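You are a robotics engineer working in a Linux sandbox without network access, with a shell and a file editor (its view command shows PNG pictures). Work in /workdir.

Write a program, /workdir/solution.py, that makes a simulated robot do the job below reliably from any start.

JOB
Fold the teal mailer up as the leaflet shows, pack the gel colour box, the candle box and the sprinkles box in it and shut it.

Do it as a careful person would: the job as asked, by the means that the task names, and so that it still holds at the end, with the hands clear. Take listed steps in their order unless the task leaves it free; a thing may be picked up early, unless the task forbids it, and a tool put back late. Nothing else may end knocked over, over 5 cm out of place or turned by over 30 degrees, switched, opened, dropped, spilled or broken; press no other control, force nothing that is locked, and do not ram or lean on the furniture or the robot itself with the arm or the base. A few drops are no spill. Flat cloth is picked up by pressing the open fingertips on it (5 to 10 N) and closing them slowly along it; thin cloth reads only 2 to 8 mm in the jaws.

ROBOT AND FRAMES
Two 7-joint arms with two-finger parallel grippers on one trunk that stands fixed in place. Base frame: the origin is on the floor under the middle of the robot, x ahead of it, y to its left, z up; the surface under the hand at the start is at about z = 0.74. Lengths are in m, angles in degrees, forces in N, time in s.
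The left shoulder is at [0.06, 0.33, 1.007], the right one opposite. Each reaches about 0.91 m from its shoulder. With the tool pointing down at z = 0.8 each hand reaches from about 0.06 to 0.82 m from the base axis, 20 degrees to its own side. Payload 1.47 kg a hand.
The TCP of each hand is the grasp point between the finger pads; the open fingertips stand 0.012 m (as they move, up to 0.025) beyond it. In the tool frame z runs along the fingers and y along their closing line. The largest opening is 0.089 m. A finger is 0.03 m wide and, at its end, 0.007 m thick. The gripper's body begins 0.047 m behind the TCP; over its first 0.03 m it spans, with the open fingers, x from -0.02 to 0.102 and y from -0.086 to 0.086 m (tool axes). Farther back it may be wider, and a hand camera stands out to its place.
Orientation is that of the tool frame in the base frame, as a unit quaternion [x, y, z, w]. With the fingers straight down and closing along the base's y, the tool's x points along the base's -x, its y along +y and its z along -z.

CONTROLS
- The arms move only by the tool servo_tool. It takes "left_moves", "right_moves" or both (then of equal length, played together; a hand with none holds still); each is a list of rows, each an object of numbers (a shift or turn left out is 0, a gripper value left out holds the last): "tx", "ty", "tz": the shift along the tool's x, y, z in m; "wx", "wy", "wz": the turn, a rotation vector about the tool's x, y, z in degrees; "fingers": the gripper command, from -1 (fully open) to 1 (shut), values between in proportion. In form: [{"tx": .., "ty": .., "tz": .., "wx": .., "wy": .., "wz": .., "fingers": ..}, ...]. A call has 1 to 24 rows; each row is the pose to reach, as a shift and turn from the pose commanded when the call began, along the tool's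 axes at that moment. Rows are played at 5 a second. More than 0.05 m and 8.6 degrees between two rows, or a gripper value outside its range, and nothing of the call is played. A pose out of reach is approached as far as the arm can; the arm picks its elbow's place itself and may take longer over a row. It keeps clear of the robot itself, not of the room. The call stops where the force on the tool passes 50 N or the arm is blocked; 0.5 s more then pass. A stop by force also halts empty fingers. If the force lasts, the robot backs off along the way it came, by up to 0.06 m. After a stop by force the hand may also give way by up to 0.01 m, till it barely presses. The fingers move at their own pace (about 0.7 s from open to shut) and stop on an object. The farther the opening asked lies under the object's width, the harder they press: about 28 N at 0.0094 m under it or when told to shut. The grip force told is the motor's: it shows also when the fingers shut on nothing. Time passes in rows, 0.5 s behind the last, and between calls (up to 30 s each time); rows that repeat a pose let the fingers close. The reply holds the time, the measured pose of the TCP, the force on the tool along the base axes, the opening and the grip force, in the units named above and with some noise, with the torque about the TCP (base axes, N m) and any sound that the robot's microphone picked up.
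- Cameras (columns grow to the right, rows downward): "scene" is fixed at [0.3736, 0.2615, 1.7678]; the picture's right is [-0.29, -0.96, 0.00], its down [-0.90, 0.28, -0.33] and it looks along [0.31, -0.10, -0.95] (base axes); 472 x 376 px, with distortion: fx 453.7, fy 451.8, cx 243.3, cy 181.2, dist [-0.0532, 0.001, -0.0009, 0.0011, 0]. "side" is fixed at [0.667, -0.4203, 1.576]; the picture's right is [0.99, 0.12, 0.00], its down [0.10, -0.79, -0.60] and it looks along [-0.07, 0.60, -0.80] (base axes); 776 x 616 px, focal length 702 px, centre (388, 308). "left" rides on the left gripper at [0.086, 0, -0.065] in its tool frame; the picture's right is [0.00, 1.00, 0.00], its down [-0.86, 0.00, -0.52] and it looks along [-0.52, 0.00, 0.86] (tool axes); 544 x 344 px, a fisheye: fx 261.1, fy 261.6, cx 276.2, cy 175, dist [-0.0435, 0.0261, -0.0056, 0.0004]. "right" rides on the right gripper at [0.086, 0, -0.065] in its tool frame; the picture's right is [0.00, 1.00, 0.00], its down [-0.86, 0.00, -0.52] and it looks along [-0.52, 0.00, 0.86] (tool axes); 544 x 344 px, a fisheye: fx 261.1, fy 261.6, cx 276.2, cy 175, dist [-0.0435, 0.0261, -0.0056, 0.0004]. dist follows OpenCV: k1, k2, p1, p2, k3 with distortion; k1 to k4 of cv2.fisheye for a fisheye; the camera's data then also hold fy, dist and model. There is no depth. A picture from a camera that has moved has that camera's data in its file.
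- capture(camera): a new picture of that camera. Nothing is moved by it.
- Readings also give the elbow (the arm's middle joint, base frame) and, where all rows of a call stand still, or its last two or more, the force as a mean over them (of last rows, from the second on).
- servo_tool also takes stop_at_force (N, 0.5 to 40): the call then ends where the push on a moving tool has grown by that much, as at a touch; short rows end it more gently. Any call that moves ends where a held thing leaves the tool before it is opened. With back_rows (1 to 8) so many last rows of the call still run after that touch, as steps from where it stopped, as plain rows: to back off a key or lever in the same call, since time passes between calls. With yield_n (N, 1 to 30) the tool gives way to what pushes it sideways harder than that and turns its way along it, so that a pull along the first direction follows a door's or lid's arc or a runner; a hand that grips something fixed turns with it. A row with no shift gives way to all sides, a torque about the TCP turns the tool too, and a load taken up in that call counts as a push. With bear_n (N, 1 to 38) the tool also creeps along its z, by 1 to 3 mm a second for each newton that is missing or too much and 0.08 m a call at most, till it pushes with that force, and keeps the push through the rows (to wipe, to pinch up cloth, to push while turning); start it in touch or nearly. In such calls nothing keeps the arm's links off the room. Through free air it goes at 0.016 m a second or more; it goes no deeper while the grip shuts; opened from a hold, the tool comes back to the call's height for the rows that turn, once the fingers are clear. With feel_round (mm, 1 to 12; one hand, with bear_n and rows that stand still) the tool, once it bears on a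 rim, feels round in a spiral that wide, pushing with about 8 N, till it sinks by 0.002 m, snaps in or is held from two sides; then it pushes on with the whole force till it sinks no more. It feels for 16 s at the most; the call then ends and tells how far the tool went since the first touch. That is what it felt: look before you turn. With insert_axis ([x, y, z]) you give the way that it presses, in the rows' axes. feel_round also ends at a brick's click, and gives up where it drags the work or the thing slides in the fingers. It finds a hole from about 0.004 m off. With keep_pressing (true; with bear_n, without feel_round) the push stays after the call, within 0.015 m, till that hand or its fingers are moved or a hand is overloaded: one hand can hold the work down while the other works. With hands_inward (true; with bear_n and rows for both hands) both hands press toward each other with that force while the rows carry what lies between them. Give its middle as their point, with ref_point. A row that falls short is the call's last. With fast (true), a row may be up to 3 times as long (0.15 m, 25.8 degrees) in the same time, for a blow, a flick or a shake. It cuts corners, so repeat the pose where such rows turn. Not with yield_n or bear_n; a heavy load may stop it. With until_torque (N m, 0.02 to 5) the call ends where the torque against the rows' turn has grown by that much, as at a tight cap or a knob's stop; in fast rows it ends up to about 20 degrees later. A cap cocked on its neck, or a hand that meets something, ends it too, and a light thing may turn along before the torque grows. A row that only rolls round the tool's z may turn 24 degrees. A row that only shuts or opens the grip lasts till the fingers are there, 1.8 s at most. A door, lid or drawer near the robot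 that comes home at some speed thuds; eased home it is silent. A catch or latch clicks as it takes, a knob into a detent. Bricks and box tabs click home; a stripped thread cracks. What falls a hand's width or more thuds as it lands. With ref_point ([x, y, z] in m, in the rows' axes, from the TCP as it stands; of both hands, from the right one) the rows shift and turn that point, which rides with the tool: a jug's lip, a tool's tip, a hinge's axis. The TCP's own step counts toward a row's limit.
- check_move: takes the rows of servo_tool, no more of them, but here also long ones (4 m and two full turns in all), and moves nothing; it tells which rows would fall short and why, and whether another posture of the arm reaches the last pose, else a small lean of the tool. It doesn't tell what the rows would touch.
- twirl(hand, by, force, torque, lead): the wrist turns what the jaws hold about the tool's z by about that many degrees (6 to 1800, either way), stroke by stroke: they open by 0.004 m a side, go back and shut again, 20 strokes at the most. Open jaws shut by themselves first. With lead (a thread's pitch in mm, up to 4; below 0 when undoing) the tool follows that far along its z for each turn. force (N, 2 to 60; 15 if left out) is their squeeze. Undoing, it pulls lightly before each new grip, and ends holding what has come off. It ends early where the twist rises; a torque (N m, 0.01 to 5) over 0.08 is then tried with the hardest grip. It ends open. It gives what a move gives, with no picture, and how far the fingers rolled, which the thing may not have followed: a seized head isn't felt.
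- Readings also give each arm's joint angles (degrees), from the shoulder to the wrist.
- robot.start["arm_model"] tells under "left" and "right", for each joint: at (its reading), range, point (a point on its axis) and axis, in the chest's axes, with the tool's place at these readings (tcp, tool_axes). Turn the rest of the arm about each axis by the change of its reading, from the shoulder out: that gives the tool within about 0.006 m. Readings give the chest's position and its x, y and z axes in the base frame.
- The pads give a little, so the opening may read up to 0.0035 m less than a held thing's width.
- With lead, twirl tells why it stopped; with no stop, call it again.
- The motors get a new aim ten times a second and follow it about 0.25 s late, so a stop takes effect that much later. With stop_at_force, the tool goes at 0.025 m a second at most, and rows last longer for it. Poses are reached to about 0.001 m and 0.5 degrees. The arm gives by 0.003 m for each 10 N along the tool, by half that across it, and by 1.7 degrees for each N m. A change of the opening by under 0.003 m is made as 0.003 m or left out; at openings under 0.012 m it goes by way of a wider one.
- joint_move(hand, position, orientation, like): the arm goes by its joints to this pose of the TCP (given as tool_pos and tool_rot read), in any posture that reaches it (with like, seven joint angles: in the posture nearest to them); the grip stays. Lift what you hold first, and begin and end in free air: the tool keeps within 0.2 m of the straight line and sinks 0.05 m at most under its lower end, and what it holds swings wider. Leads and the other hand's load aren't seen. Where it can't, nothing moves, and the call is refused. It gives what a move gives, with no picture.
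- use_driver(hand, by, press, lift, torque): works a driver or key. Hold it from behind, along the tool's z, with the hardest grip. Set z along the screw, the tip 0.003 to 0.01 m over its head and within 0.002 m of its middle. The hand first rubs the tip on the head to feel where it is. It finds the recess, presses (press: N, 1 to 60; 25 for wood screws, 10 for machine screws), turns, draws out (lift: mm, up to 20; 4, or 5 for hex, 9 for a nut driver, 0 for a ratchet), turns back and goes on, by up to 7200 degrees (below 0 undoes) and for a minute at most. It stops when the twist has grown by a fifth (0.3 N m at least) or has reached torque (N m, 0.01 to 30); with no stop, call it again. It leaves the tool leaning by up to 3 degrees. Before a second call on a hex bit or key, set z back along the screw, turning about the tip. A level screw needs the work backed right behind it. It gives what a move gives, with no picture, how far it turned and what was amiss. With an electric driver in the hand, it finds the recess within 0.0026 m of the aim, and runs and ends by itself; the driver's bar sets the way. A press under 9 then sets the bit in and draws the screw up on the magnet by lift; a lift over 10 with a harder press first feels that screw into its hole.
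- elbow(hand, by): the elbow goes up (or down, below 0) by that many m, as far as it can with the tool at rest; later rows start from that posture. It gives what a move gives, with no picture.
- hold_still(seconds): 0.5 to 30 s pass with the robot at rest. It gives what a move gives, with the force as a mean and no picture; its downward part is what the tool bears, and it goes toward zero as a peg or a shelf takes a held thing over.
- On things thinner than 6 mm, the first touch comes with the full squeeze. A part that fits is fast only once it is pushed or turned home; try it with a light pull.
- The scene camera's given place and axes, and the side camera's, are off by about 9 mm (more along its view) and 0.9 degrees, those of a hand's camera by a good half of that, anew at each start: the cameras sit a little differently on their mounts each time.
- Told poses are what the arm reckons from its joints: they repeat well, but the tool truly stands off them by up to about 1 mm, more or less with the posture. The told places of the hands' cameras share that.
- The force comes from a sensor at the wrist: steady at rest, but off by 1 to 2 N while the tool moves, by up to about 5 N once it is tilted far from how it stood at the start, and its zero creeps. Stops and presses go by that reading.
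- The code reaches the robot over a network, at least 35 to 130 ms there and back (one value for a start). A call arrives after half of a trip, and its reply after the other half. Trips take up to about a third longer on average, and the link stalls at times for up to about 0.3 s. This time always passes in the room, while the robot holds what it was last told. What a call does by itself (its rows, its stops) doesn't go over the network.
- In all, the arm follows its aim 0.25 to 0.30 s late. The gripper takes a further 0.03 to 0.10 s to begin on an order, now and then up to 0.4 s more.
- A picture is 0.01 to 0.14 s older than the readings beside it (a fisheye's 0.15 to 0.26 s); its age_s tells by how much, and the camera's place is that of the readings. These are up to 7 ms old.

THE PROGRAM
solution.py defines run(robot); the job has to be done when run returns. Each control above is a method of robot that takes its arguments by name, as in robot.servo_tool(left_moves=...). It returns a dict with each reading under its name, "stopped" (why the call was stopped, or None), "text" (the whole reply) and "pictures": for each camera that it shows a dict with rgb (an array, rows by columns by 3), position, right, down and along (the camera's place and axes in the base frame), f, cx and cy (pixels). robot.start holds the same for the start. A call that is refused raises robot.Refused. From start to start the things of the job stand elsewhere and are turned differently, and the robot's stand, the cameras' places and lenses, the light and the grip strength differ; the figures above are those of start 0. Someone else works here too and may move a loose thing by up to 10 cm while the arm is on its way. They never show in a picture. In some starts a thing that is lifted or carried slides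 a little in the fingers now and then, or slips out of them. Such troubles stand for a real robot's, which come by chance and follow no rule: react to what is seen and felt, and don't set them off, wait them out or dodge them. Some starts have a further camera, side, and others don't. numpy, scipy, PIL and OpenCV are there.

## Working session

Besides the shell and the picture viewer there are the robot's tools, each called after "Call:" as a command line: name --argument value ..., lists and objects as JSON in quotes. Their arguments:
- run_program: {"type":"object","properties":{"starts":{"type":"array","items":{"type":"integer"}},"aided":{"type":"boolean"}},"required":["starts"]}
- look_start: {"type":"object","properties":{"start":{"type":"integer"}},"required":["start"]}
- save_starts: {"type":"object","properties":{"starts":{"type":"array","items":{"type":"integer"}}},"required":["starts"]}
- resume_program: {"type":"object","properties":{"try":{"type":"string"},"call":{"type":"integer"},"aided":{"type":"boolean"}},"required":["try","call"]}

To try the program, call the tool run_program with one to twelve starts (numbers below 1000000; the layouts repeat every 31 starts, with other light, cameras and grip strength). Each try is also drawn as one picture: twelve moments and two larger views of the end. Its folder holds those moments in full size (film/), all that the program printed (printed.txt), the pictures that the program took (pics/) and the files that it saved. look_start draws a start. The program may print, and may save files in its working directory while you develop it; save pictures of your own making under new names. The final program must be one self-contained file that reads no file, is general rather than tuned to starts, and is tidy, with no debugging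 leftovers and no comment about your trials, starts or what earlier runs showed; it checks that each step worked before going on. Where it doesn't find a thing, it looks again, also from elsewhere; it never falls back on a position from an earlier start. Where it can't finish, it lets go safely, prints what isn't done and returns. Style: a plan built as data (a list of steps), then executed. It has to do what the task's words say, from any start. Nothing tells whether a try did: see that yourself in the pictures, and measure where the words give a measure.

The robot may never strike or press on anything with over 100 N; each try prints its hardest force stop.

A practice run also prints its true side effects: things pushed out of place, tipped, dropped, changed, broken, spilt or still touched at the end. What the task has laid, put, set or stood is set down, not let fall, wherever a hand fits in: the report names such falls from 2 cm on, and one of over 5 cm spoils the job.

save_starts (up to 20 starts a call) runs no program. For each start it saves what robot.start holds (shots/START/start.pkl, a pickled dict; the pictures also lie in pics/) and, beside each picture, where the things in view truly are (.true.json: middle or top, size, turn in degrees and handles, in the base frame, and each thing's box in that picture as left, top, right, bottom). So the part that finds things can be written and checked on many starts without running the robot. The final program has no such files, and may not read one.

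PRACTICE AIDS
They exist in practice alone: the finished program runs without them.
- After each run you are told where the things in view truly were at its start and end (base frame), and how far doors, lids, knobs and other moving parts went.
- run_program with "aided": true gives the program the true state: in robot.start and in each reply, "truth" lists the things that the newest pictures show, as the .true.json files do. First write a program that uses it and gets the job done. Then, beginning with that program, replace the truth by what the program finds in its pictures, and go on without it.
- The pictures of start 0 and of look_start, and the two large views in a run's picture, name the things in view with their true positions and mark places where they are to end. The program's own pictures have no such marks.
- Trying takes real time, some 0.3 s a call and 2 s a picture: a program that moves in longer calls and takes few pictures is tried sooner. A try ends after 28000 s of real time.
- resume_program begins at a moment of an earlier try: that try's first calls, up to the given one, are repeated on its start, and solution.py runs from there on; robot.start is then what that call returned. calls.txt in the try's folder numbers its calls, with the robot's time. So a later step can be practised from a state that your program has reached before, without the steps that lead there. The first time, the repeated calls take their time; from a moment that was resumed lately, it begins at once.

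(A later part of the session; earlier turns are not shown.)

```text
truly, at the end (base frame, m): teal mailer middle [0.482, 0.13, 0.741], turned -90.0 degrees; gel colour box middle [0.483, 0.189, 0.752], turned -1.0 degrees; teal mailer inside top [0.486, 0.13, 0.743], turned -90.0 degrees; candle box middle [0.484, 0.066, 0.752], turned -1.0 degrees; sprinkles box middle [0.485, 0.126, 0.753], turned 0.0 degrees; teal mailer left wall top middle [0.482, 0.235, 0.81], turned to 81.2 degrees (shut 90.0, open 0.0); teal mailer left outer wall middle [0.481, 0.238, 0.776], turned to 89.7 degrees (shut 90.0, open 0.0); teal mailer left inner wall middle [0.482, 0.231, 0.777], turned to 98.2 degrees (shut 90.0, open 0.0); teal mailer left lid wing middle [0.482, 0.226, 0.782], turned to 91.3 degrees (shut 90.0, open 0.0); teal mailer left back ear middle [0.517, 0.235, 0.774], turned to 89.6 degrees (shut 90.0, open 0.0); teal mailer left front ear middle [0.445, 0.235, 0.775], turned to 89.6 degrees (shut 90.0, open 0.0); teal mailer lid middle [0.482, 0.13, 0.807], turned to 90.8 degrees (shut 90.0, open 0.0); teal mailer back wall middle [0.548, 0.13, 0.776], turned to 91.1 degrees (shut 90.0, open 0.0); teal mailer tuck flap middle [0.418, 0.129, 0.774], turned to 88.8 degrees (shut 90.0, open 0.0); teal mailer front wall middle [0.415, 0.129, 0.775], turned to 89.2 degrees (shut 90.0, open 0.0); teal mailer right wall top middle [0.482, 0.024, 0.81], turned to 81.2 degrees (shut 90.0, open 0.0)
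truly, parts that move: teal mailer front wall turns from 90 (shut) to 0 (open) degrees: 0 at the start, 0 to 134.5 on the way, 89.2 at the end; teal mailer right front ear turns from 90 (shut) to 0 (open) degrees: -0 at the start, -0.7 to 158.3 on the way, 89.6 at the end; teal mailer left front ear turns from 90 (shut) to 0 (open) degrees: -0 at the start, -0.7 to 157.5 on the way, 89.6 at the end; teal mailer right outer wall turns from 90 (shut) to 0 (open) degrees: 0 at the start, -0.3 to 90.4 on the way, 89.7 at the end; teal mailer right wall top turns from 90 (shut) to 0 (open) degrees: 0 at the start, 0 to 85.7 on the way, 81.2 at the end; teal mailer left outer wall turns from 90 (shut) to 0 (open) degrees: 0 at the start, 0 to 90.4 on the way, 89.7 at the end; teal mailer back wall turns from 90 (shut) to 0 (open) degrees: -0 at the start, -1.6 to 126.7 on the way, 91.1 at the end; teal mailer right inner wall turns from 90 (shut) to 0 (open) degrees: 0 at the start, 0 to 136 on the way, 98.1 at the end

start 60: the program ran to its end; ended at 676 s after 419 calls; force stops 0; side effects: none; picture: runs/051_start60/film.png
truly, at the start (base frame, m): teal mailer middle [0.455, 0.22, 0.741], turned -79.0 degrees; gel colour box middle [0.572, -0.22, 0.757], turned -92.0 degrees; teal mailer inside top [0.459, 0.221, 0.743], turned -79.0 degrees; candle box middle [0.388, -0.207, 0.757], turned -91.0 degrees; sprinkles box middle [0.48, -0.213, 0.758], turned -98.0 degrees; black slate board middle [0.48, -0.213, 0.744], turned -94.0 degrees; teal mailer right front ear middle [0.382, 0.069, 0.741], turned to -0.0 degrees (shut 90.0, open 0.0); teal mailer front wall middle [0.356, 0.202, 0.741], turned to 0.0 degrees (shut 90.0, open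 0.0); teal mailer right outer wall middle [0.481, 0.08, 0.741], turned to 0.0 degrees (shut 90.0, open 0.0); teal mailer right wall top middle [0.488, 0.043, 0.741], turned to 0.0 degrees (shut 90.0, open 0.0); teal mailer right inner wall middle [0.494, 0.007, 0.741], turned to 0.0 degrees (shut 90.0, open 0.0); teal mailer left front ear middle [0.333, 0.335, 0.741], turned to -0.0 degrees (shut 90.0, open 0.0); teal mailer right back ear middle [0.577, 0.105, 0.741], turned to 0.0 degrees (shut 90.0, open 0.0); teal mailer back wall middle [0.554, 0.238, 0.741], turned to -0.0 degrees (shut 90.0, open 0.0); teal mailer left outer wall middle [0.429, 0.36, 0.741], turned to 0.0 degrees (shut 90.0, open 0.0); teal mailer left wall top middle [0.422, 0.397, 0.741], turned to 0.0 degrees (shut 90.0, open 0.0)
truly, at the end (base frame, m): teal mailer middle [0.479, 0.131, 0.741], turned -88.0 degrees; gel colour box middle [0.482, 0.191, 0.752], turned 2.0 degrees; teal mailer inside top [0.483, 0.131, 0.743], turned -88.0 degrees; candle box middle [0.483, 0.067, 0.752], turned 2.0 degrees; sprinkles box middle [0.483, 0.128, 0.753], turned 2.0 degrees; teal mailer left wall top middle [0.475, 0.237, 0.81], turned to 87.6 degrees (shut 90.0, open 0.0); teal mailer left outer wall middle [0.475, 0.24, 0.776], turned to 89.6 degrees (shut 90.0, open 0.0); teal mailer left inner wall middle [0.475, 0.233, 0.776], turned to 91.7 degrees (shut 90.0, open 0.0); teal mailer left lid wing middle [0.476, 0.229, 0.782], turned to 89.1 degrees (shut 90.0, open 0.0); teal mailer left back ear middle [0.511, 0.238, 0.774], turned to 89.6 degrees (shut 90.0, open 0.0); teal mailer left front ear middle [0.438, 0.235, 0.775], turned to 89.6 degrees (shut 90.0, open 0.0); teal mailer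 lid middle [0.479, 0.131, 0.807], turned to 90.8 degrees (shut 90.0, open 0.0); black slate board middle [0.48, -0.213, 0.744], turned -94.0 degrees; teal mailer back wall middle [0.545, 0.133, 0.776], turned to 91.1 degrees (shut 90.0, open 0.0); teal mailer tuck flap middle [0.415, 0.129, 0.775], turned to 88.9 degrees (shut 90.0, open 0.0); teal mailer front wall middle [0.412, 0.129, 0.775], turned to 89.2 degrees (shut 90.0, open 0.0)
truly, parts that move: teal mailer right front ear turns from 90 (shut) to 0 (open) degrees: -0 at the start, -2.3 to 159.9 on the way, 89.6 at the end; teal mailer front wall turns from 90 (shut) to 0 (open) degrees: 0 at the start, 0 to 135.5 on the way, 89.2 at the end; teal mailer right outer wall turns from 90 (shut) to 0 (open) degrees: 0 at the start, -0.4 to 90.4 on the way, 89.8 at the end; teal mailer right wall top turns from 90 (shut) to 0 (open) degrees: 0 at the start, 0 to 80.2 on the way, 76.1 at the end; teal mailer right inner wall turns from 90 (shut) to 0 (open) degrees: 0 at the start, 0 to 132.4 on the way, 103.2 at the end; teal mailer left front ear turns from 90 (shut) to 0 (open) degrees: -0 at the start, -2.3 to 155.6 on the way, 89.6 at the end; teal mailer right back ear turns from 90 (shut) to 0 (open) degrees: 0 at the start, 0 to 158.5 on the way, 89.6 at the end; teal mailer back wall turns from 90 (shut) to 0 (open) degrees: -0 at the start, -1.6 to 124.9 on the way, 91.1 at the end

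start 61: the program ran to its end; ended at 651 s after 413 calls; force stops 0; side effects: none; picture: runs/051_start61/film.png
truly, at the start (base frame, m): teal mailer middle [0.512, 0.165, 0.741], turned -93.0 degrees; gel colour box middle [0.639, -0.163, 0.757], turned -55.0 degrees; teal mailer inside top [0.516, 0.165, 0.743], turned -93.0 degrees; candle box middle [0.486, -0.264, 0.757], turned -54.0 degrees; sprinkles box middle [0.562, -0.213, 0.758], turned -61.0 degrees; black slate board middle [0.562, -0.213, 0.744], turned -57.0 degrees; teal mailer right inner wall middle [0.5, -0.051, 0.741], turned to 0.0 degrees (shut 90.0, open 0.0); teal mailer right wall top middle [0.502, -0.015, 0.741], turned to 0.0 degrees (shut 90.0, open 0.0); teal mailer right outer wall middle [0.504, 0.023, 0.741], turned to 0.0 degrees (shut 90.0, open 0.0); teal mailer front wall middle [0.411, 0.17, 0.741], turned to 0.0 degrees (shut 90.0, open 0.0); teal mailer right back ear middle [0.603, 0.025, 0.741], turned to 0.0 degrees (shut 90.0, open 0.0); teal mailer right front ear middle [0.405, 0.036, 0.741], turned to -0.0 degrees (shut 90.0, open 0.0); teal mailer left front ear middle [0.42, 0.305, 0.741], turned to -0.0 degrees (shut 90.0, open 0.0); teal mailer left outer wall middle [0.519, 0.307, 0.741], turned to 0.0 degrees (shut 90.0, open 0.0); teal mailer back wall middle [0.612, 0.16, 0.741], turned to -0.0 degrees (shut 90.0, open 0.0); teal mailer left wall top middle [0.521, 0.345, 0.741], turned to 0.0 degrees (shut 90.0, open 0.0)
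truly, at the end (base frame, m): teal mailer middle [0.478, 0.133, 0.741], turned -91.0 degrees; teal mailer inside top [0.482, 0.132, 0.743], turned -91.0 degrees; candle box middle [0.474, 0.069, 0.752], turned -1.0 degrees; sprinkles box middle [0.473, 0.131, 0.753], turned -1.0 degrees; teal mailer left wall top middle [0.48, 0.238, 0.81], turned to 87.5 degrees (shut 90.0, open 0.0); teal mailer left outer wall middle [0.48, 0.241, 0.776], turned to 89.6 degrees (shut 90.0, open 0.0); teal mailer left inner wall middle [0.48, 0.234, 0.776], turned to 91.9 degrees (shut 90.0, open 0.0); teal mailer left lid wing middle [0.48, 0.23, 0.782], turned to 89.2 degrees (shut 90.0, open 0.0); teal mailer left back ear middle [0.516, 0.237, 0.774], turned to 89.6 degrees (shut 90.0, open 0.0); teal mailer left front ear middle [0.443, 0.238, 0.775], turned to 89.6 degrees (shut 90.0, open 0.0); teal mailer lid middle [0.478, 0.133, 0.807], turned to 90.8 degrees (shut 90.0, open 0.0); teal mailer back wall middle [0.544, 0.131, 0.776], turned to 91.1 degrees (shut 90.0, open 0.0); teal mailer tuck flap middle [0.414, 0.134, 0.774], turned to 88.8 degrees (shut 90.0, open 0.0); teal mailer front wall middle [0.411, 0.134, 0.775], turned to 89.2 degrees (shut 90.0, open 0.0); teal mailer right wall top middle [0.476, 0.027, 0.81], turned to 81.6 degrees (shut 90.0, open 0.0); black slate board middle [0.562, -0.213, 0.744], turned -57.0 degrees
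truly, parts that move: teal mailer right inner wall turns from 90 (shut) to 0 (open) degrees: 0 at the start, 0 to 136.5 on the way, 97.8 at the end; teal mailer right wall top turns from 90 (shut) to 0 (open) degrees: 0 at the start, 0 to 86 on the way, 81.6 at the end; teal mailer right outer wall turns from 90 (shut) to 0 (open) degrees: 0 at the start, -0.3 to 90.4 on the way, 89.7 at the end; teal mailer front wall turns from 90 (shut) to 0 (open) degrees: 0 at the start, 0 to 134.5 on the way, 89.2 at the end; teal mailer right back ear turns from 90 (shut) to 0 (open) degrees: 0 at the start, -2.3 to 156.7 on the way, 89.6 at the end; teal mailer right front ear turns from 90 (shut) to 0 (open) degrees: -0 at the start, -0.7 to 161.1 on the way, 89.6 at the end; teal mailer left front ear turns from 90 (shut) to 0 (open) degrees: -0 at the start, -0.7 to 155.7 on the way, 89.6 at the end; teal mailer left outer wall turns from 90 (shut) to 0 (open) degrees: 0 at the start, 0 to 90.4 on the way, 89.6 at the end

start 81: the program ran to its end; ended at 547 s after 340 calls; force stops 0; side effects: none; picture: runs/051_start81/film.png
truly, at the start (base frame, m): teal mailer middle [0.575, 0.068, 0.741], turned 22.0 degrees; gel colour box middle [0.417, -0.253, 0.757], turned 79.0 degrees; teal mailer inside top [0.573, 0.072, 0.743], turned 22.0 degrees; candle box middle [0.597, -0.293, 0.757], turned 80.0 degrees; sprinkles box middle [0.507, -0.273, 0.758], turned 73.0 degrees; teal mailer left back ear middle [0.412, 0.111, 0.741], turned to 0.0 degrees (shut 90.0, open 0.0); teal mailer left outer wall middle [0.442, 0.016, 0.741], turned to 0.0 degrees (shut 90.0, open 0.0); teal mailer back wall middle [0.537, 0.162, 0.741], turned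 to -0.0 degrees (shut 90.0, open 0.0); teal mailer left lid wing middle [0.387, 0.209, 0.741], turned to 0.0 degrees (shut 90.0, open 0.0); teal mailer left wall top middle [0.407, 0.002, 0.741], turned to 0.0 degrees (shut 90.0, open 0.0); teal mailer left inner wall middle [0.373, -0.012, 0.741], turned to 0.0 degrees (shut 90.0, open 0.0); teal mailer lid middle [0.501, 0.253, 0.741], turned to 0.0 degrees (shut 90.0, open 0.0); black slate board middle [0.507, -0.273, 0.744], turned 77.0 degrees; teal mailer left front ear middle [0.486, -0.074, 0.741], turned to -0.0 degrees (shut 90.0, open 0.0); teal mailer front wall middle [0.611, -0.025, 0.741], turned to 0.0 degrees (shut 90.0, open 0.0); teal mailer tuck flap middle [0.466, 0.342, 0.741], turned to -0.0 degrees (shut 90.0, open 0.0)
truly, at the end (base frame, m): teal mailer middle [0.479, 0.13, 0.741], turned -90.0 degrees; gel colour box middle [0.482, 0.19, 0.752], turned 180.0 degrees; teal mailer inside top [0.483, 0.13, 0.743], turned -90.0 degrees; candle box middle [0.567, -0.287, 0.757], turned 77.0 degrees; sprinkles box middle [0.507, -0.273, 0.758], turned 73.0 degrees; teal mailer left lid wing middle [0.561, 0.253, 0.874], turned to 0.0 degrees (shut 90.0, open 0.0); teal mailer right lid wing middle [0.563, 0.007, 0.874], turned to -1.2 degrees (shut 90.0, open 0.0); teal mailer left wall top middle [0.479, 0.235, 0.81], turned to 85.9 degrees (shut 90.0, open 0.0); teal mailer right wall top middle [0.48, 0.025, 0.81], turned to 83.4 degrees (shut 90.0, open 0.0); black slate board middle [0.507, -0.273, 0.744], turned 77.0 degrees; teal mailer left outer wall middle [0.479, 0.238, 0.776], turned to 89.6 degrees (shut 90.0, open 0.0); teal mailer left front ear middle [0.442, 0.235, 0.774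], turned to 89.6 degrees (shut 90.0, open 0.0); teal mailer right outer wall middle [0.48, 0.021, 0.776], turned to 89.6 degrees (shut 90.0, open 0.0); teal mailer left inner wall middle [0.479, 0.231, 0.776], turned to 93.5 degrees (shut 90.0, open 0.0); teal mailer right front ear middle [0.443, 0.024, 0.774], turned to 89.6 degrees (shut 90.0, open 0.0); teal mailer right inner wall middle [0.48, 0.028, 0.777], turned to 95.9 degrees (shut 90.0, open 0.0)
truly, parts that move: teal mailer left back ear turns from 90 (shut) to 0 (open) degrees: 0 at the start, 0 to 158.7 on the way, 89.6 at the end; teal mailer left outer wall turns from 90 (shut) to 0 (open) degrees: 0 at the start, 0 to 90.5 on the way, 89.6 at the end; teal mailer back wall turns from 90 (shut) to 0 (open) degrees: -0 at the start, -1.5 to 127.3 on the way, 89.1 at the end; teal mailer left lid wing turns from 90 (shut) to 0 (open) degrees: 0 at the start, 0 to 0 on the way, 0 at the end; teal mailer left wall top turns from 90 (shut) to 0 (open) degrees: 0 at the start, -2.3 to 86.6 on the way, 85.9 at the end; teal mailer left inner wall turns from 90 (shut) to 0 (open) degrees: 0 at the start, 0 to 136.7 on the way, 93.5 at the end; teal mailer lid turns from 90 (shut) to 0 (open) degrees: 0 at the start, -27.7 to 9.1 on the way, -12 at the end; teal mailer left front ear turns from 90 (shut) to 0 (open) degrees: -0 at the start, -3.6 to 154.9 on the way, 89.6 at the end

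start 67: the program ran to its end; ended at 691 s after 448 calls; force stops 1, the hardest at 50 N; side effects: none; picture: runs/051_start67/film.png
truly, at the start (base frame, m): teal mailer middle [0.456, 0.206, 0.741], turned -71.0 degrees; gel colour box middle [0.369, -0.178, 0.757], turned 103.0 degrees; teal mailer inside top [0.459, 0.208, 0.743], turned -71.0 degrees; candle box middle [0.55, -0.145, 0.757], turned 104.0 degrees; sprinkles box middle [0.459, -0.162, 0.758], turned 97.0 degrees; teal mailer back wall middle [0.55, 0.24, 0.741], turned to -0.0 degrees (shut 90.0, open 0.0); teal mailer left outer wall middle [0.408, 0.341, 0.741], turned to 0.0 degrees (shut 90.0, open 0.0); teal mailer left back ear middle [0.504, 0.367, 0.741], turned to 0.0 degrees (shut 90.0, open 0.0); black slate board middle [0.459, -0.162, 0.744], turned 101.0 degrees; teal mailer left wall top middle [0.396, 0.376, 0.741], turned to 0.0 degrees (shut 90.0, open 0.0); teal mailer front wall middle [0.361, 0.173, 0.741], turned to 0.0 degrees (shut 90.0, open 0.0); teal mailer left front ear middle [0.317, 0.3, 0.741], turned to -0.0 degrees (shut 90.0, open 0.0); teal mailer lid middle [0.644, 0.273, 0.741], turned to 0.0 degrees (shut 90.0, open 0.0); teal mailer left inner wall middle [0.383, 0.411, 0.741], turned to 0.0 degrees (shut 90.0, open 0.0); teal mailer left lid wing middle [0.604, 0.389, 0.741], turned to 0.0 degrees (shut 90.0, open 0.0); teal mailer right back ear middle [0.594, 0.112, 0.741], turned to 0.0 degrees (shut 90.0, open 0.0)
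truly, at the end (base frame, m): teal mailer middle [0.476, 0.15, 0.741], turned -89.0 degrees; gel colour box middle [0.476, 0.212, 0.752], turned -180.0 degrees; teal mailer inside top [0.48, 0.151, 0.743], turned -89.0 degrees; candle box middle [0.484, 0.084, 0.752], turned -179.0 degrees; sprinkles box middle [0.481, 0.147, 0.753], turned -180.0 degrees; teal mailer left wall top middle [0.475, 0.256, 0.81], turned to 86.4 degrees (shut 90.0, open 0.0); teal mailer left outer wall middle [0.475, 0.259, 0.776], turned to 89.6 degrees (shut 90.0, open 0.0); teal mailer left inner wall middle [0.475, 0.252, 0.776], turned to 93.0 degrees (shut 90.0, open 0.0); teal mailer left lid wing middle [0.475, 0.248, 0.782], turned to 89.1 degrees (shut 90.0, open 0.0); teal mailer left back ear middle [0.511, 0.256, 0.774], turned to 89.6 degrees (shut 90.0, open 0.0); teal mailer left front ear middle [0.438, 0.255, 0.775], turned to 89.6 degrees (shut 90.0, open 0.0); teal mailer lid middle [0.476, 0.15, 0.807], turned to 90.8 degrees (shut 90.0, open 0.0); black slate board middle [0.459, -0.162, 0.744], turned 101.0 degrees; teal mailer back wall middle [0.542, 0.151, 0.776], turned to 91.1 degrees (shut 90.0, open 0.0); teal mailer tuck flap middle [0.412, 0.15, 0.775], turned to 88.9 degrees (shut 90.0, open 0.0); teal mailer front wall middle [0.409, 0.15, 0.775], turned to 89.2 degrees (shut 90.0, open 0.0)
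truly, parts that move: teal mailer back wall turns from 90 (shut) to 0 (open) degrees: -0 at the start, -1.6 to 125.8 on the way, 91.1 at the end; teal mailer left outer wall turns from 90 (shut) to 0 (open) degrees: 0 at the start, 0 to 90.4 on the way, 89.6 at the end; teal mailer left back ear turns from 90 (shut) to 0 (open) degrees: 0 at the start, -0.9 to 158.3 on the way, 89.6 at the end; teal mailer left wall top turns from 90 (shut) to 0 (open) degrees: 0 at the start, -0.6 to 88.3 on the way, 86.4 at the end; teal mailer front wall turns from 90 (shut) to 0 (open) degrees: 0 at the start, 0 to 134.4 on the way, 89.2 at the end; teal mailer left front ear turns from 90 (shut) to 0 (open) degrees: -0 at the start, -0.6 to 154.5 on the way, 89.6 at the end; teal mailer lid turns from 90 (shut) to 0 (open) degrees: 0 at the start, -25.1 to 90.9 on the way, 90.8 at the end; teal mailer left inner wall turns from 90 (shut) to 0 (open) degrees: 0 at the start, 0 to 131 on the way, 93 at the end

start 71: the program ran to its end; ended at 695 s after 426 calls; force stops 0; side effects: none; picture: runs/051_start71/film.png
truly, at the start (base frame, m): teal mailer middle [0.578, 0.257, 0.741], turned -79.0 degrees; gel colour box middle [0.604, -0.089, 0.757], turned -87.0 degrees; teal mailer inside top [0.582, 0.258, 0.743], turned -79.0 degrees; candle box middle [0.42, -0.091, 0.757], turned -86.0 degrees; sprinkles box middle [0.512, -0.09, 0.758], turned -93.0 degrees; teal mailer front wall middle [0.479, 0.238, 0.741], turned to 0.0 degrees (shut 90.0, open 0.0); teal mailer left front ear middle [0.455, 0.371, 0.741], turned to -0.0 degrees (shut 90.0, open 0.0); teal mailer right front ear middle [0.506, 0.106, 0.741], turned to -0.0 degrees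 (shut 90.0, open 0.0); teal mailer left outer wall middle [0.551, 0.397, 0.741], turned to 0.0 degrees (shut 90.0, open 0.0); teal mailer left wall top middle [0.544, 0.434, 0.741], turned to 0.0 degrees (shut 90.0, open 0.0); teal mailer right outer wall middle [0.605, 0.117, 0.741], turned to 0.0 degrees (shut 90.0, open 0.0); teal mailer back wall middle [0.677, 0.276, 0.741], turned to -0.0 degrees (shut 90.0, open 0.0); teal mailer left inner wall middle [0.537, 0.47, 0.741], turned to 0.0 degrees (shut 90.0, open 0.0); black slate board middle [0.512, -0.09, 0.744], turned -89.0 degrees; teal mailer right wall top middle [0.612, 0.08, 0.741], turned to 0.0 degrees (shut 90.0, open 0.0); teal mailer left back ear middle [0.65, 0.408, 0.741], turned to 0.0 degrees (shut 90.0, open 0.0)
truly, at the end (base frame, m): teal mailer middle [0.478, 0.127, 0.741], turned -90.0 degrees; gel colour box middle [0.474, 0.186, 0.752], turned 1.0 degrees; teal mailer inside top [0.482, 0.127, 0.743], turned -90.0 degrees; sprinkles box middle [0.477, 0.123, 0.753], turned 1.0 degrees; teal mailer left wall top middle [0.477, 0.232, 0.81], turned to 84.2 degrees (shut 90.0, open 0.0); teal mailer left outer wall middle [0.477, 0.236, 0.776], turned to 89.6 degrees (shut 90.0, open 0.0); teal mailer left inner wall middle [0.477, 0.229, 0.777], turned to 95.2 degrees (shut 90.0, open 0.0); teal mailer left lid wing middle [0.477, 0.225, 0.782], turned to 89.1 degrees (shut 90.0, open 0.0); teal mailer left front ear middle [0.44, 0.232, 0.775], turned to 89.6 degrees (shut 90.0, open 0.0); teal mailer left back ear middle [0.513, 0.232, 0.774], turned to 89.6 degrees (shut 90.0, open 0.0); teal mailer lid middle [0.478, 0.127, 0.807], turned to 90.8 degrees (shut 90.0, open 0.0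); teal mailer tuck flap middle [0.414, 0.127, 0.774], turned to 88.8 degrees (shut 90.0, open 0.0); teal mailer back wall middle [0.544, 0.127, 0.776], turned to 91.1 degrees (shut 90.0, open 0.0); teal mailer front wall middle [0.411, 0.127, 0.775], turned to 89.2 degrees (shut 90.0, open 0.0); black slate board middle [0.512, -0.09, 0.744], turned -89.0 degrees; teal mailer right wall top middle [0.478, 0.022, 0.81], turned to 81.4 degrees (shut 90.0, open 0.0)
truly, parts that move: teal mailer front wall turns from 90 (shut) to 0 (open) degrees: 0 at the start, 0 to 135.1 on the way, 89.2 at the end; teal mailer left front ear turns from 90 (shut) to 0 (open) degrees: -0 at the start, -1.8 to 157.8 on the way, 89.6 at the end; teal mailer right front ear turns from 90 (shut) to 0 (open) degrees: -0 at the start, -1.8 to 158.8 on the way, 89.6 at the end; teal mailer left outer wall turns from 90 (shut) to 0 (open) degrees: 0 at the start, 0 to 90.4 on the way, 89.6 at the end; teal mailer left wall top turns from 90 (shut) to 0 (open) degrees: 0 at the start, -2.5 to 85.8 on the way, 84.2 at the end; teal mailer right outer wall turns from 90 (shut) to 0 (open) degrees: 0 at the start, -0.3 to 90.4 on the way, 89.7 at the end; teal mailer back wall turns from 90 (shut) to 0 (open) degrees: -0 at the start, -1.6 to 119.1 on the way, 91.1 at the end; teal mailer left inner wall turns from 90 (shut) to 0 (open) degrees: 0 at the start, 0 to 134 on the way, 95.2 at the end

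start 70: the program ran to its end; ended at 658 s after 413 calls; force stops 0; side effects: none; picture: runs/051_start70/film.png
truly, at the start (base frame, m): teal mailer middle [0.562, 0.147, 0.741], turned -19.0 degrees; gel colour box middle [0.422, -0.238, 0.757], turned 86.0 degrees; teal mailer inside top [0.564, 0.151, 0.743], turned -19.0 degrees; candle box middle [0.605, -0.258, 0.757], turned 87.0 degrees; sprinkles box middle [0.513, -0.248, 0.758], turned 80.0 degrees; teal mailer left outer wall middle [0.428, 0.194, 0.741], turned to 0.0 degrees (shut 90.0, open 0.0); teal mailer left wall top middle [0.392, 0.206, 0.741], turned to 0.0 degrees (shut 90.0, open 0.0); teal mailer left front ear middle [0.403, 0.097, 0.741], turned to -0.0 degrees (shut 90.0, open 0.0); teal mailer left inner wall middle [0.358, 0.218, 0.741], turned to 0.0 degrees (shut 90.0, open 0.0); teal mailer left back ear middle [0.467, 0.285, 0.741], turned to 0.0 degrees (shut 90.0, open 0.0); teal mailer front wall middle [0.53, 0.053, 0.741], turned to 0.0 degrees (shut 90.0, open 0.0); black slate board middle [0.513, -0.248, 0.744], turned 84.0 degrees; teal mailer back wall middle [0.595, 0.243, 0.741], turned to -0.0 degrees (shut 90.0, open 0.0); teal mailer left lid wing middle [0.512, 0.377, 0.741], turned to 0.0 degrees (shut 90.0, open 0.0); teal mailer lid middle [0.627, 0.336, 0.741], turned to 0.0 degrees (shut 90.0, open 0.0); teal mailer right front ear middle [0.658, 0.01, 0.741], turned to -0.0 degrees (shut 90.0, open 0.0)
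truly, at the end (base frame, m): teal mailer middle [0.476, 0.128, 0.741], turned -90.0 degrees; gel colour box middle [0.472, 0.186, 0.752], turned -179.0 degrees; teal mailer inside top [0.48, 0.128, 0.743], turned -90.0 degrees; candle box middle [0.472, 0.064, 0.752], turned -179.0 degrees; sprinkles box middle [0.472, 0.124, 0.753], turned -180.0 degrees; teal mailer left wall top middle [0.475, 0.233, 0.81], turned to 78.6 degrees (shut 90.0, open 0.0); teal mailer left outer wall middle [0.475, 0.236, 0.776], turned to 89.7 degrees (shut 90.0, open 0.0); teal mailer left inner wall middle [0.475, 0.229, 0.777], turned to 100.7 degrees (shut 90.0, open 0.0); teal mailer left lid wing middle [0.475, 0.225, 0.782], turned to 89.2 degrees (shut 90.0, open 0.0); teal mailer left back ear middle [0.511, 0.233, 0.774], turned to 89.6 degrees (shut 90.0, open 0.0); teal mailer left front ear middle [0.438, 0.232, 0.775], turned to 89.6 degrees (shut 90.0, open 0.0); teal mailer lid middle [0.476, 0.128, 0.807], turned to 90.9 degrees (shut 90.0, open 0.0); teal mailer back wall middle [0.541, 0.128, 0.776], turned to 91.1 degrees (shut 90.0, open 0.0); teal mailer tuck flap middle [0.412, 0.127, 0.774], turned to 88.7 degrees (shut 90.0, open 0.0); teal mailer front wall middle [0.409, 0.127, 0.775], turned to 89.2 degrees (shut 90.0, open 0.0); teal mailer right wall top middle [0.477, 0.022, 0.81], turned to 83.9 degrees (shut 90.0, open 0.0)
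truly, parts that move: teal mailer left outer wall turns from 90 (shut) to 0 (open) degrees: 0 at the start, 0 to 90.4 on the way, 89.7 at the end; teal mailer left wall top turns from 90 (shut) to 0 (open) degrees: 0 at the start, -2.8 to 80.2 on the way, 78.6 at the end; teal mailer left front ear turns from 90 (shut) to 0 (open) degrees: -0 at the start, -1.7 to 155.8 on the way, 89.6 at the end; teal mailer left inner wall turns from 90 (shut) to 0 (open) degrees: 0 at the start, 0 to 135.4 on the way, 100.7 at the end; teal mailer left back ear turns from 90 (shut) to 0 (open) degrees: 0 at the start, 0 to 159.5 on the way, 89.6 at the end; teal mailer front wall turns from 90 (shut) to 0 (open) degrees: 0 at the start, 0 to 134.9 on the way, 89.2 at the end; teal mailer back wall turns from 90 (shut) to 0 (open) degrees: -0 at the start, -1.6 to 122.6 on the way, 91.1 at the end; teal mailer left lid wing turns from 90 (shut) to 0 (open) degrees: 0 at the start, -0.1 to 150.6 on the way, 89.2 at the end
```

```bash
cd /workdir/src; grep PRINT ../runs/051*/log.txt | grep -v "is folded" | cut -c12-230; n=$(grep -m1 "== 9.0" ../runs/051_start81/log.txt | grep -o '#[0-9]*' | tr -d '#'); ./lg 051_start81 $n 345 170 | grep -v -E ' P |turn_hand|withdraw|view_from' | cut -c1-150
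```

```text
_start67/log.txt:PRINT Could not pack the sprinkles box: stopped in row 7 (right hand): the held thing left the tool; the commanded pose is now the measured one
_start81/log.txt:PRINT Could not pack the candle box: the fingers met something beside the candle box
_start81/log.txt:PRINT Could not pack the candle box: the fingers met something beside the candle box
_start81/log.txt:PRINT Could not pack the candle box: the fingers met something beside the candle box
_start81/log.txt:PRINT Not done: pack the candle box; pack the sprinkles box; fold the flap and the right wing; fold the left wing; shut the lid
#263 t437 find:4 L 0,0,0 R 0,0,0
look #265 right can foot 8.0 598,-296,80 err 0.9,-2.7,-0.1
#266 t442 pick:6 L 0,0,0 R 0,0,0
look #267 right can foot 8.0 595,-292,80 err -1.7,1.4,0.4
#268 t443 pick:6 can=568,-288,756/77/0 L 0,-1,0 R 1,0,0
look #269 right can foot 8.0 566,-285,77 err -0.6,1.7,0.2
#270 t444 pick:12 L 0,-1,0 R 0,0,0
#271 t446 pick:13 L 0,0,0 R 1,0,1 stopped in row 8 (right hand): the force on the tool changed by as much as was asked; the commanded pose now lies on
PRINT Could not pack the candle box: the fingers met something beside the candle box
look #288 take_stock ag 0.99 0.9s err 0.2,-0.3,-0.1 wa-=90(90) wa+=87(89) lid=-10(-12) flap=0(-1) wi-=2(0) wi+=-0(-1)
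== 9.0 pick candle box #292 t480 | bw=89 fw=90 lbe=90 lfe=90 liw=94 low=90 lwt=86 l=-12 rbe=90 rfe=90 riw=96 row=90 rwt=83
#293 t485 find:4 L 0,0,0 R 0,1,0
look #295 right can foot 8.0 571,-291,78 err 3.6,-4.2,1.3
#296 t488 pick:6 L 0,0,0 R 1,0,0
look #297 right can foot 8.0 567,-285,77 err -0.5,1.6,0.4
#298 t490 pick:6 L 0,0,0 R 1,0,0
look #299 right can foot 8.0 567,-286,77 err -0.1,1.1,0.2
#300 t491 pick:12 L 0,0,0 R 1,1,0
#301 t493 pick:13 L 0,0,0 R 1,0,1 stopped in row 7 (right hand): the force on the tool changed by as much as was asked; the commanded pose now lies on
PRINT Could not pack the candle box: the fingers met something beside the candle box
look #318 take_stock ag 0.99 0.9s err 0.1,-0.2,-0.2 wa-=90(90) wa+=87(89) lid=-9(-12) flap=-1(-1) wi-=2(0) wi+=-0(-1)
== 9.0 pick candle box #322 t524 | bw=89 fw=90 lbe=90 lfe=90 liw=94 low=90 lwt=86 l=-12 rbe=90 rfe=90 riw=96 row=90 rwt=83
#323 t528 find:4 L 0,0,0 R 0,1,0
look #325 right can foot 8.0 570,-291,78 err 2.5,-4.0,1.5
#326 t531 pick:6 L 0,0,0 R 1,1,0
look #327 right can foot 8.0 567,-285,77 err -0.4,1.6,0.4
#328 t532 pick:6 L 0,0,0 R 0,0,0
look #329 right can foot 8.0 567,-286,77 err -0.0,1.3,0.1
#330 t533 pick:12 L 0,0,0 R 1,0,0
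#331 t535 pick:13 L 0,0,0 R 0,0,1 stopped in row 7 (right hand): the force on the tool changed by as much as was asked; the commanded pose now lies on
PRINT Could not pack the candle box: the fingers met something beside the candle box
PRINT Not done: pack the candle box; pack the sprinkles box; fold the flap and the right wing; fold the left wing; shut the lid
== end bw=89 fw=90 lbe=90 lfe=90 liw=94 low=90 lwt=86 l=-12 rbe=90 rfe=90 riw=96 row=90 rwt=83
```

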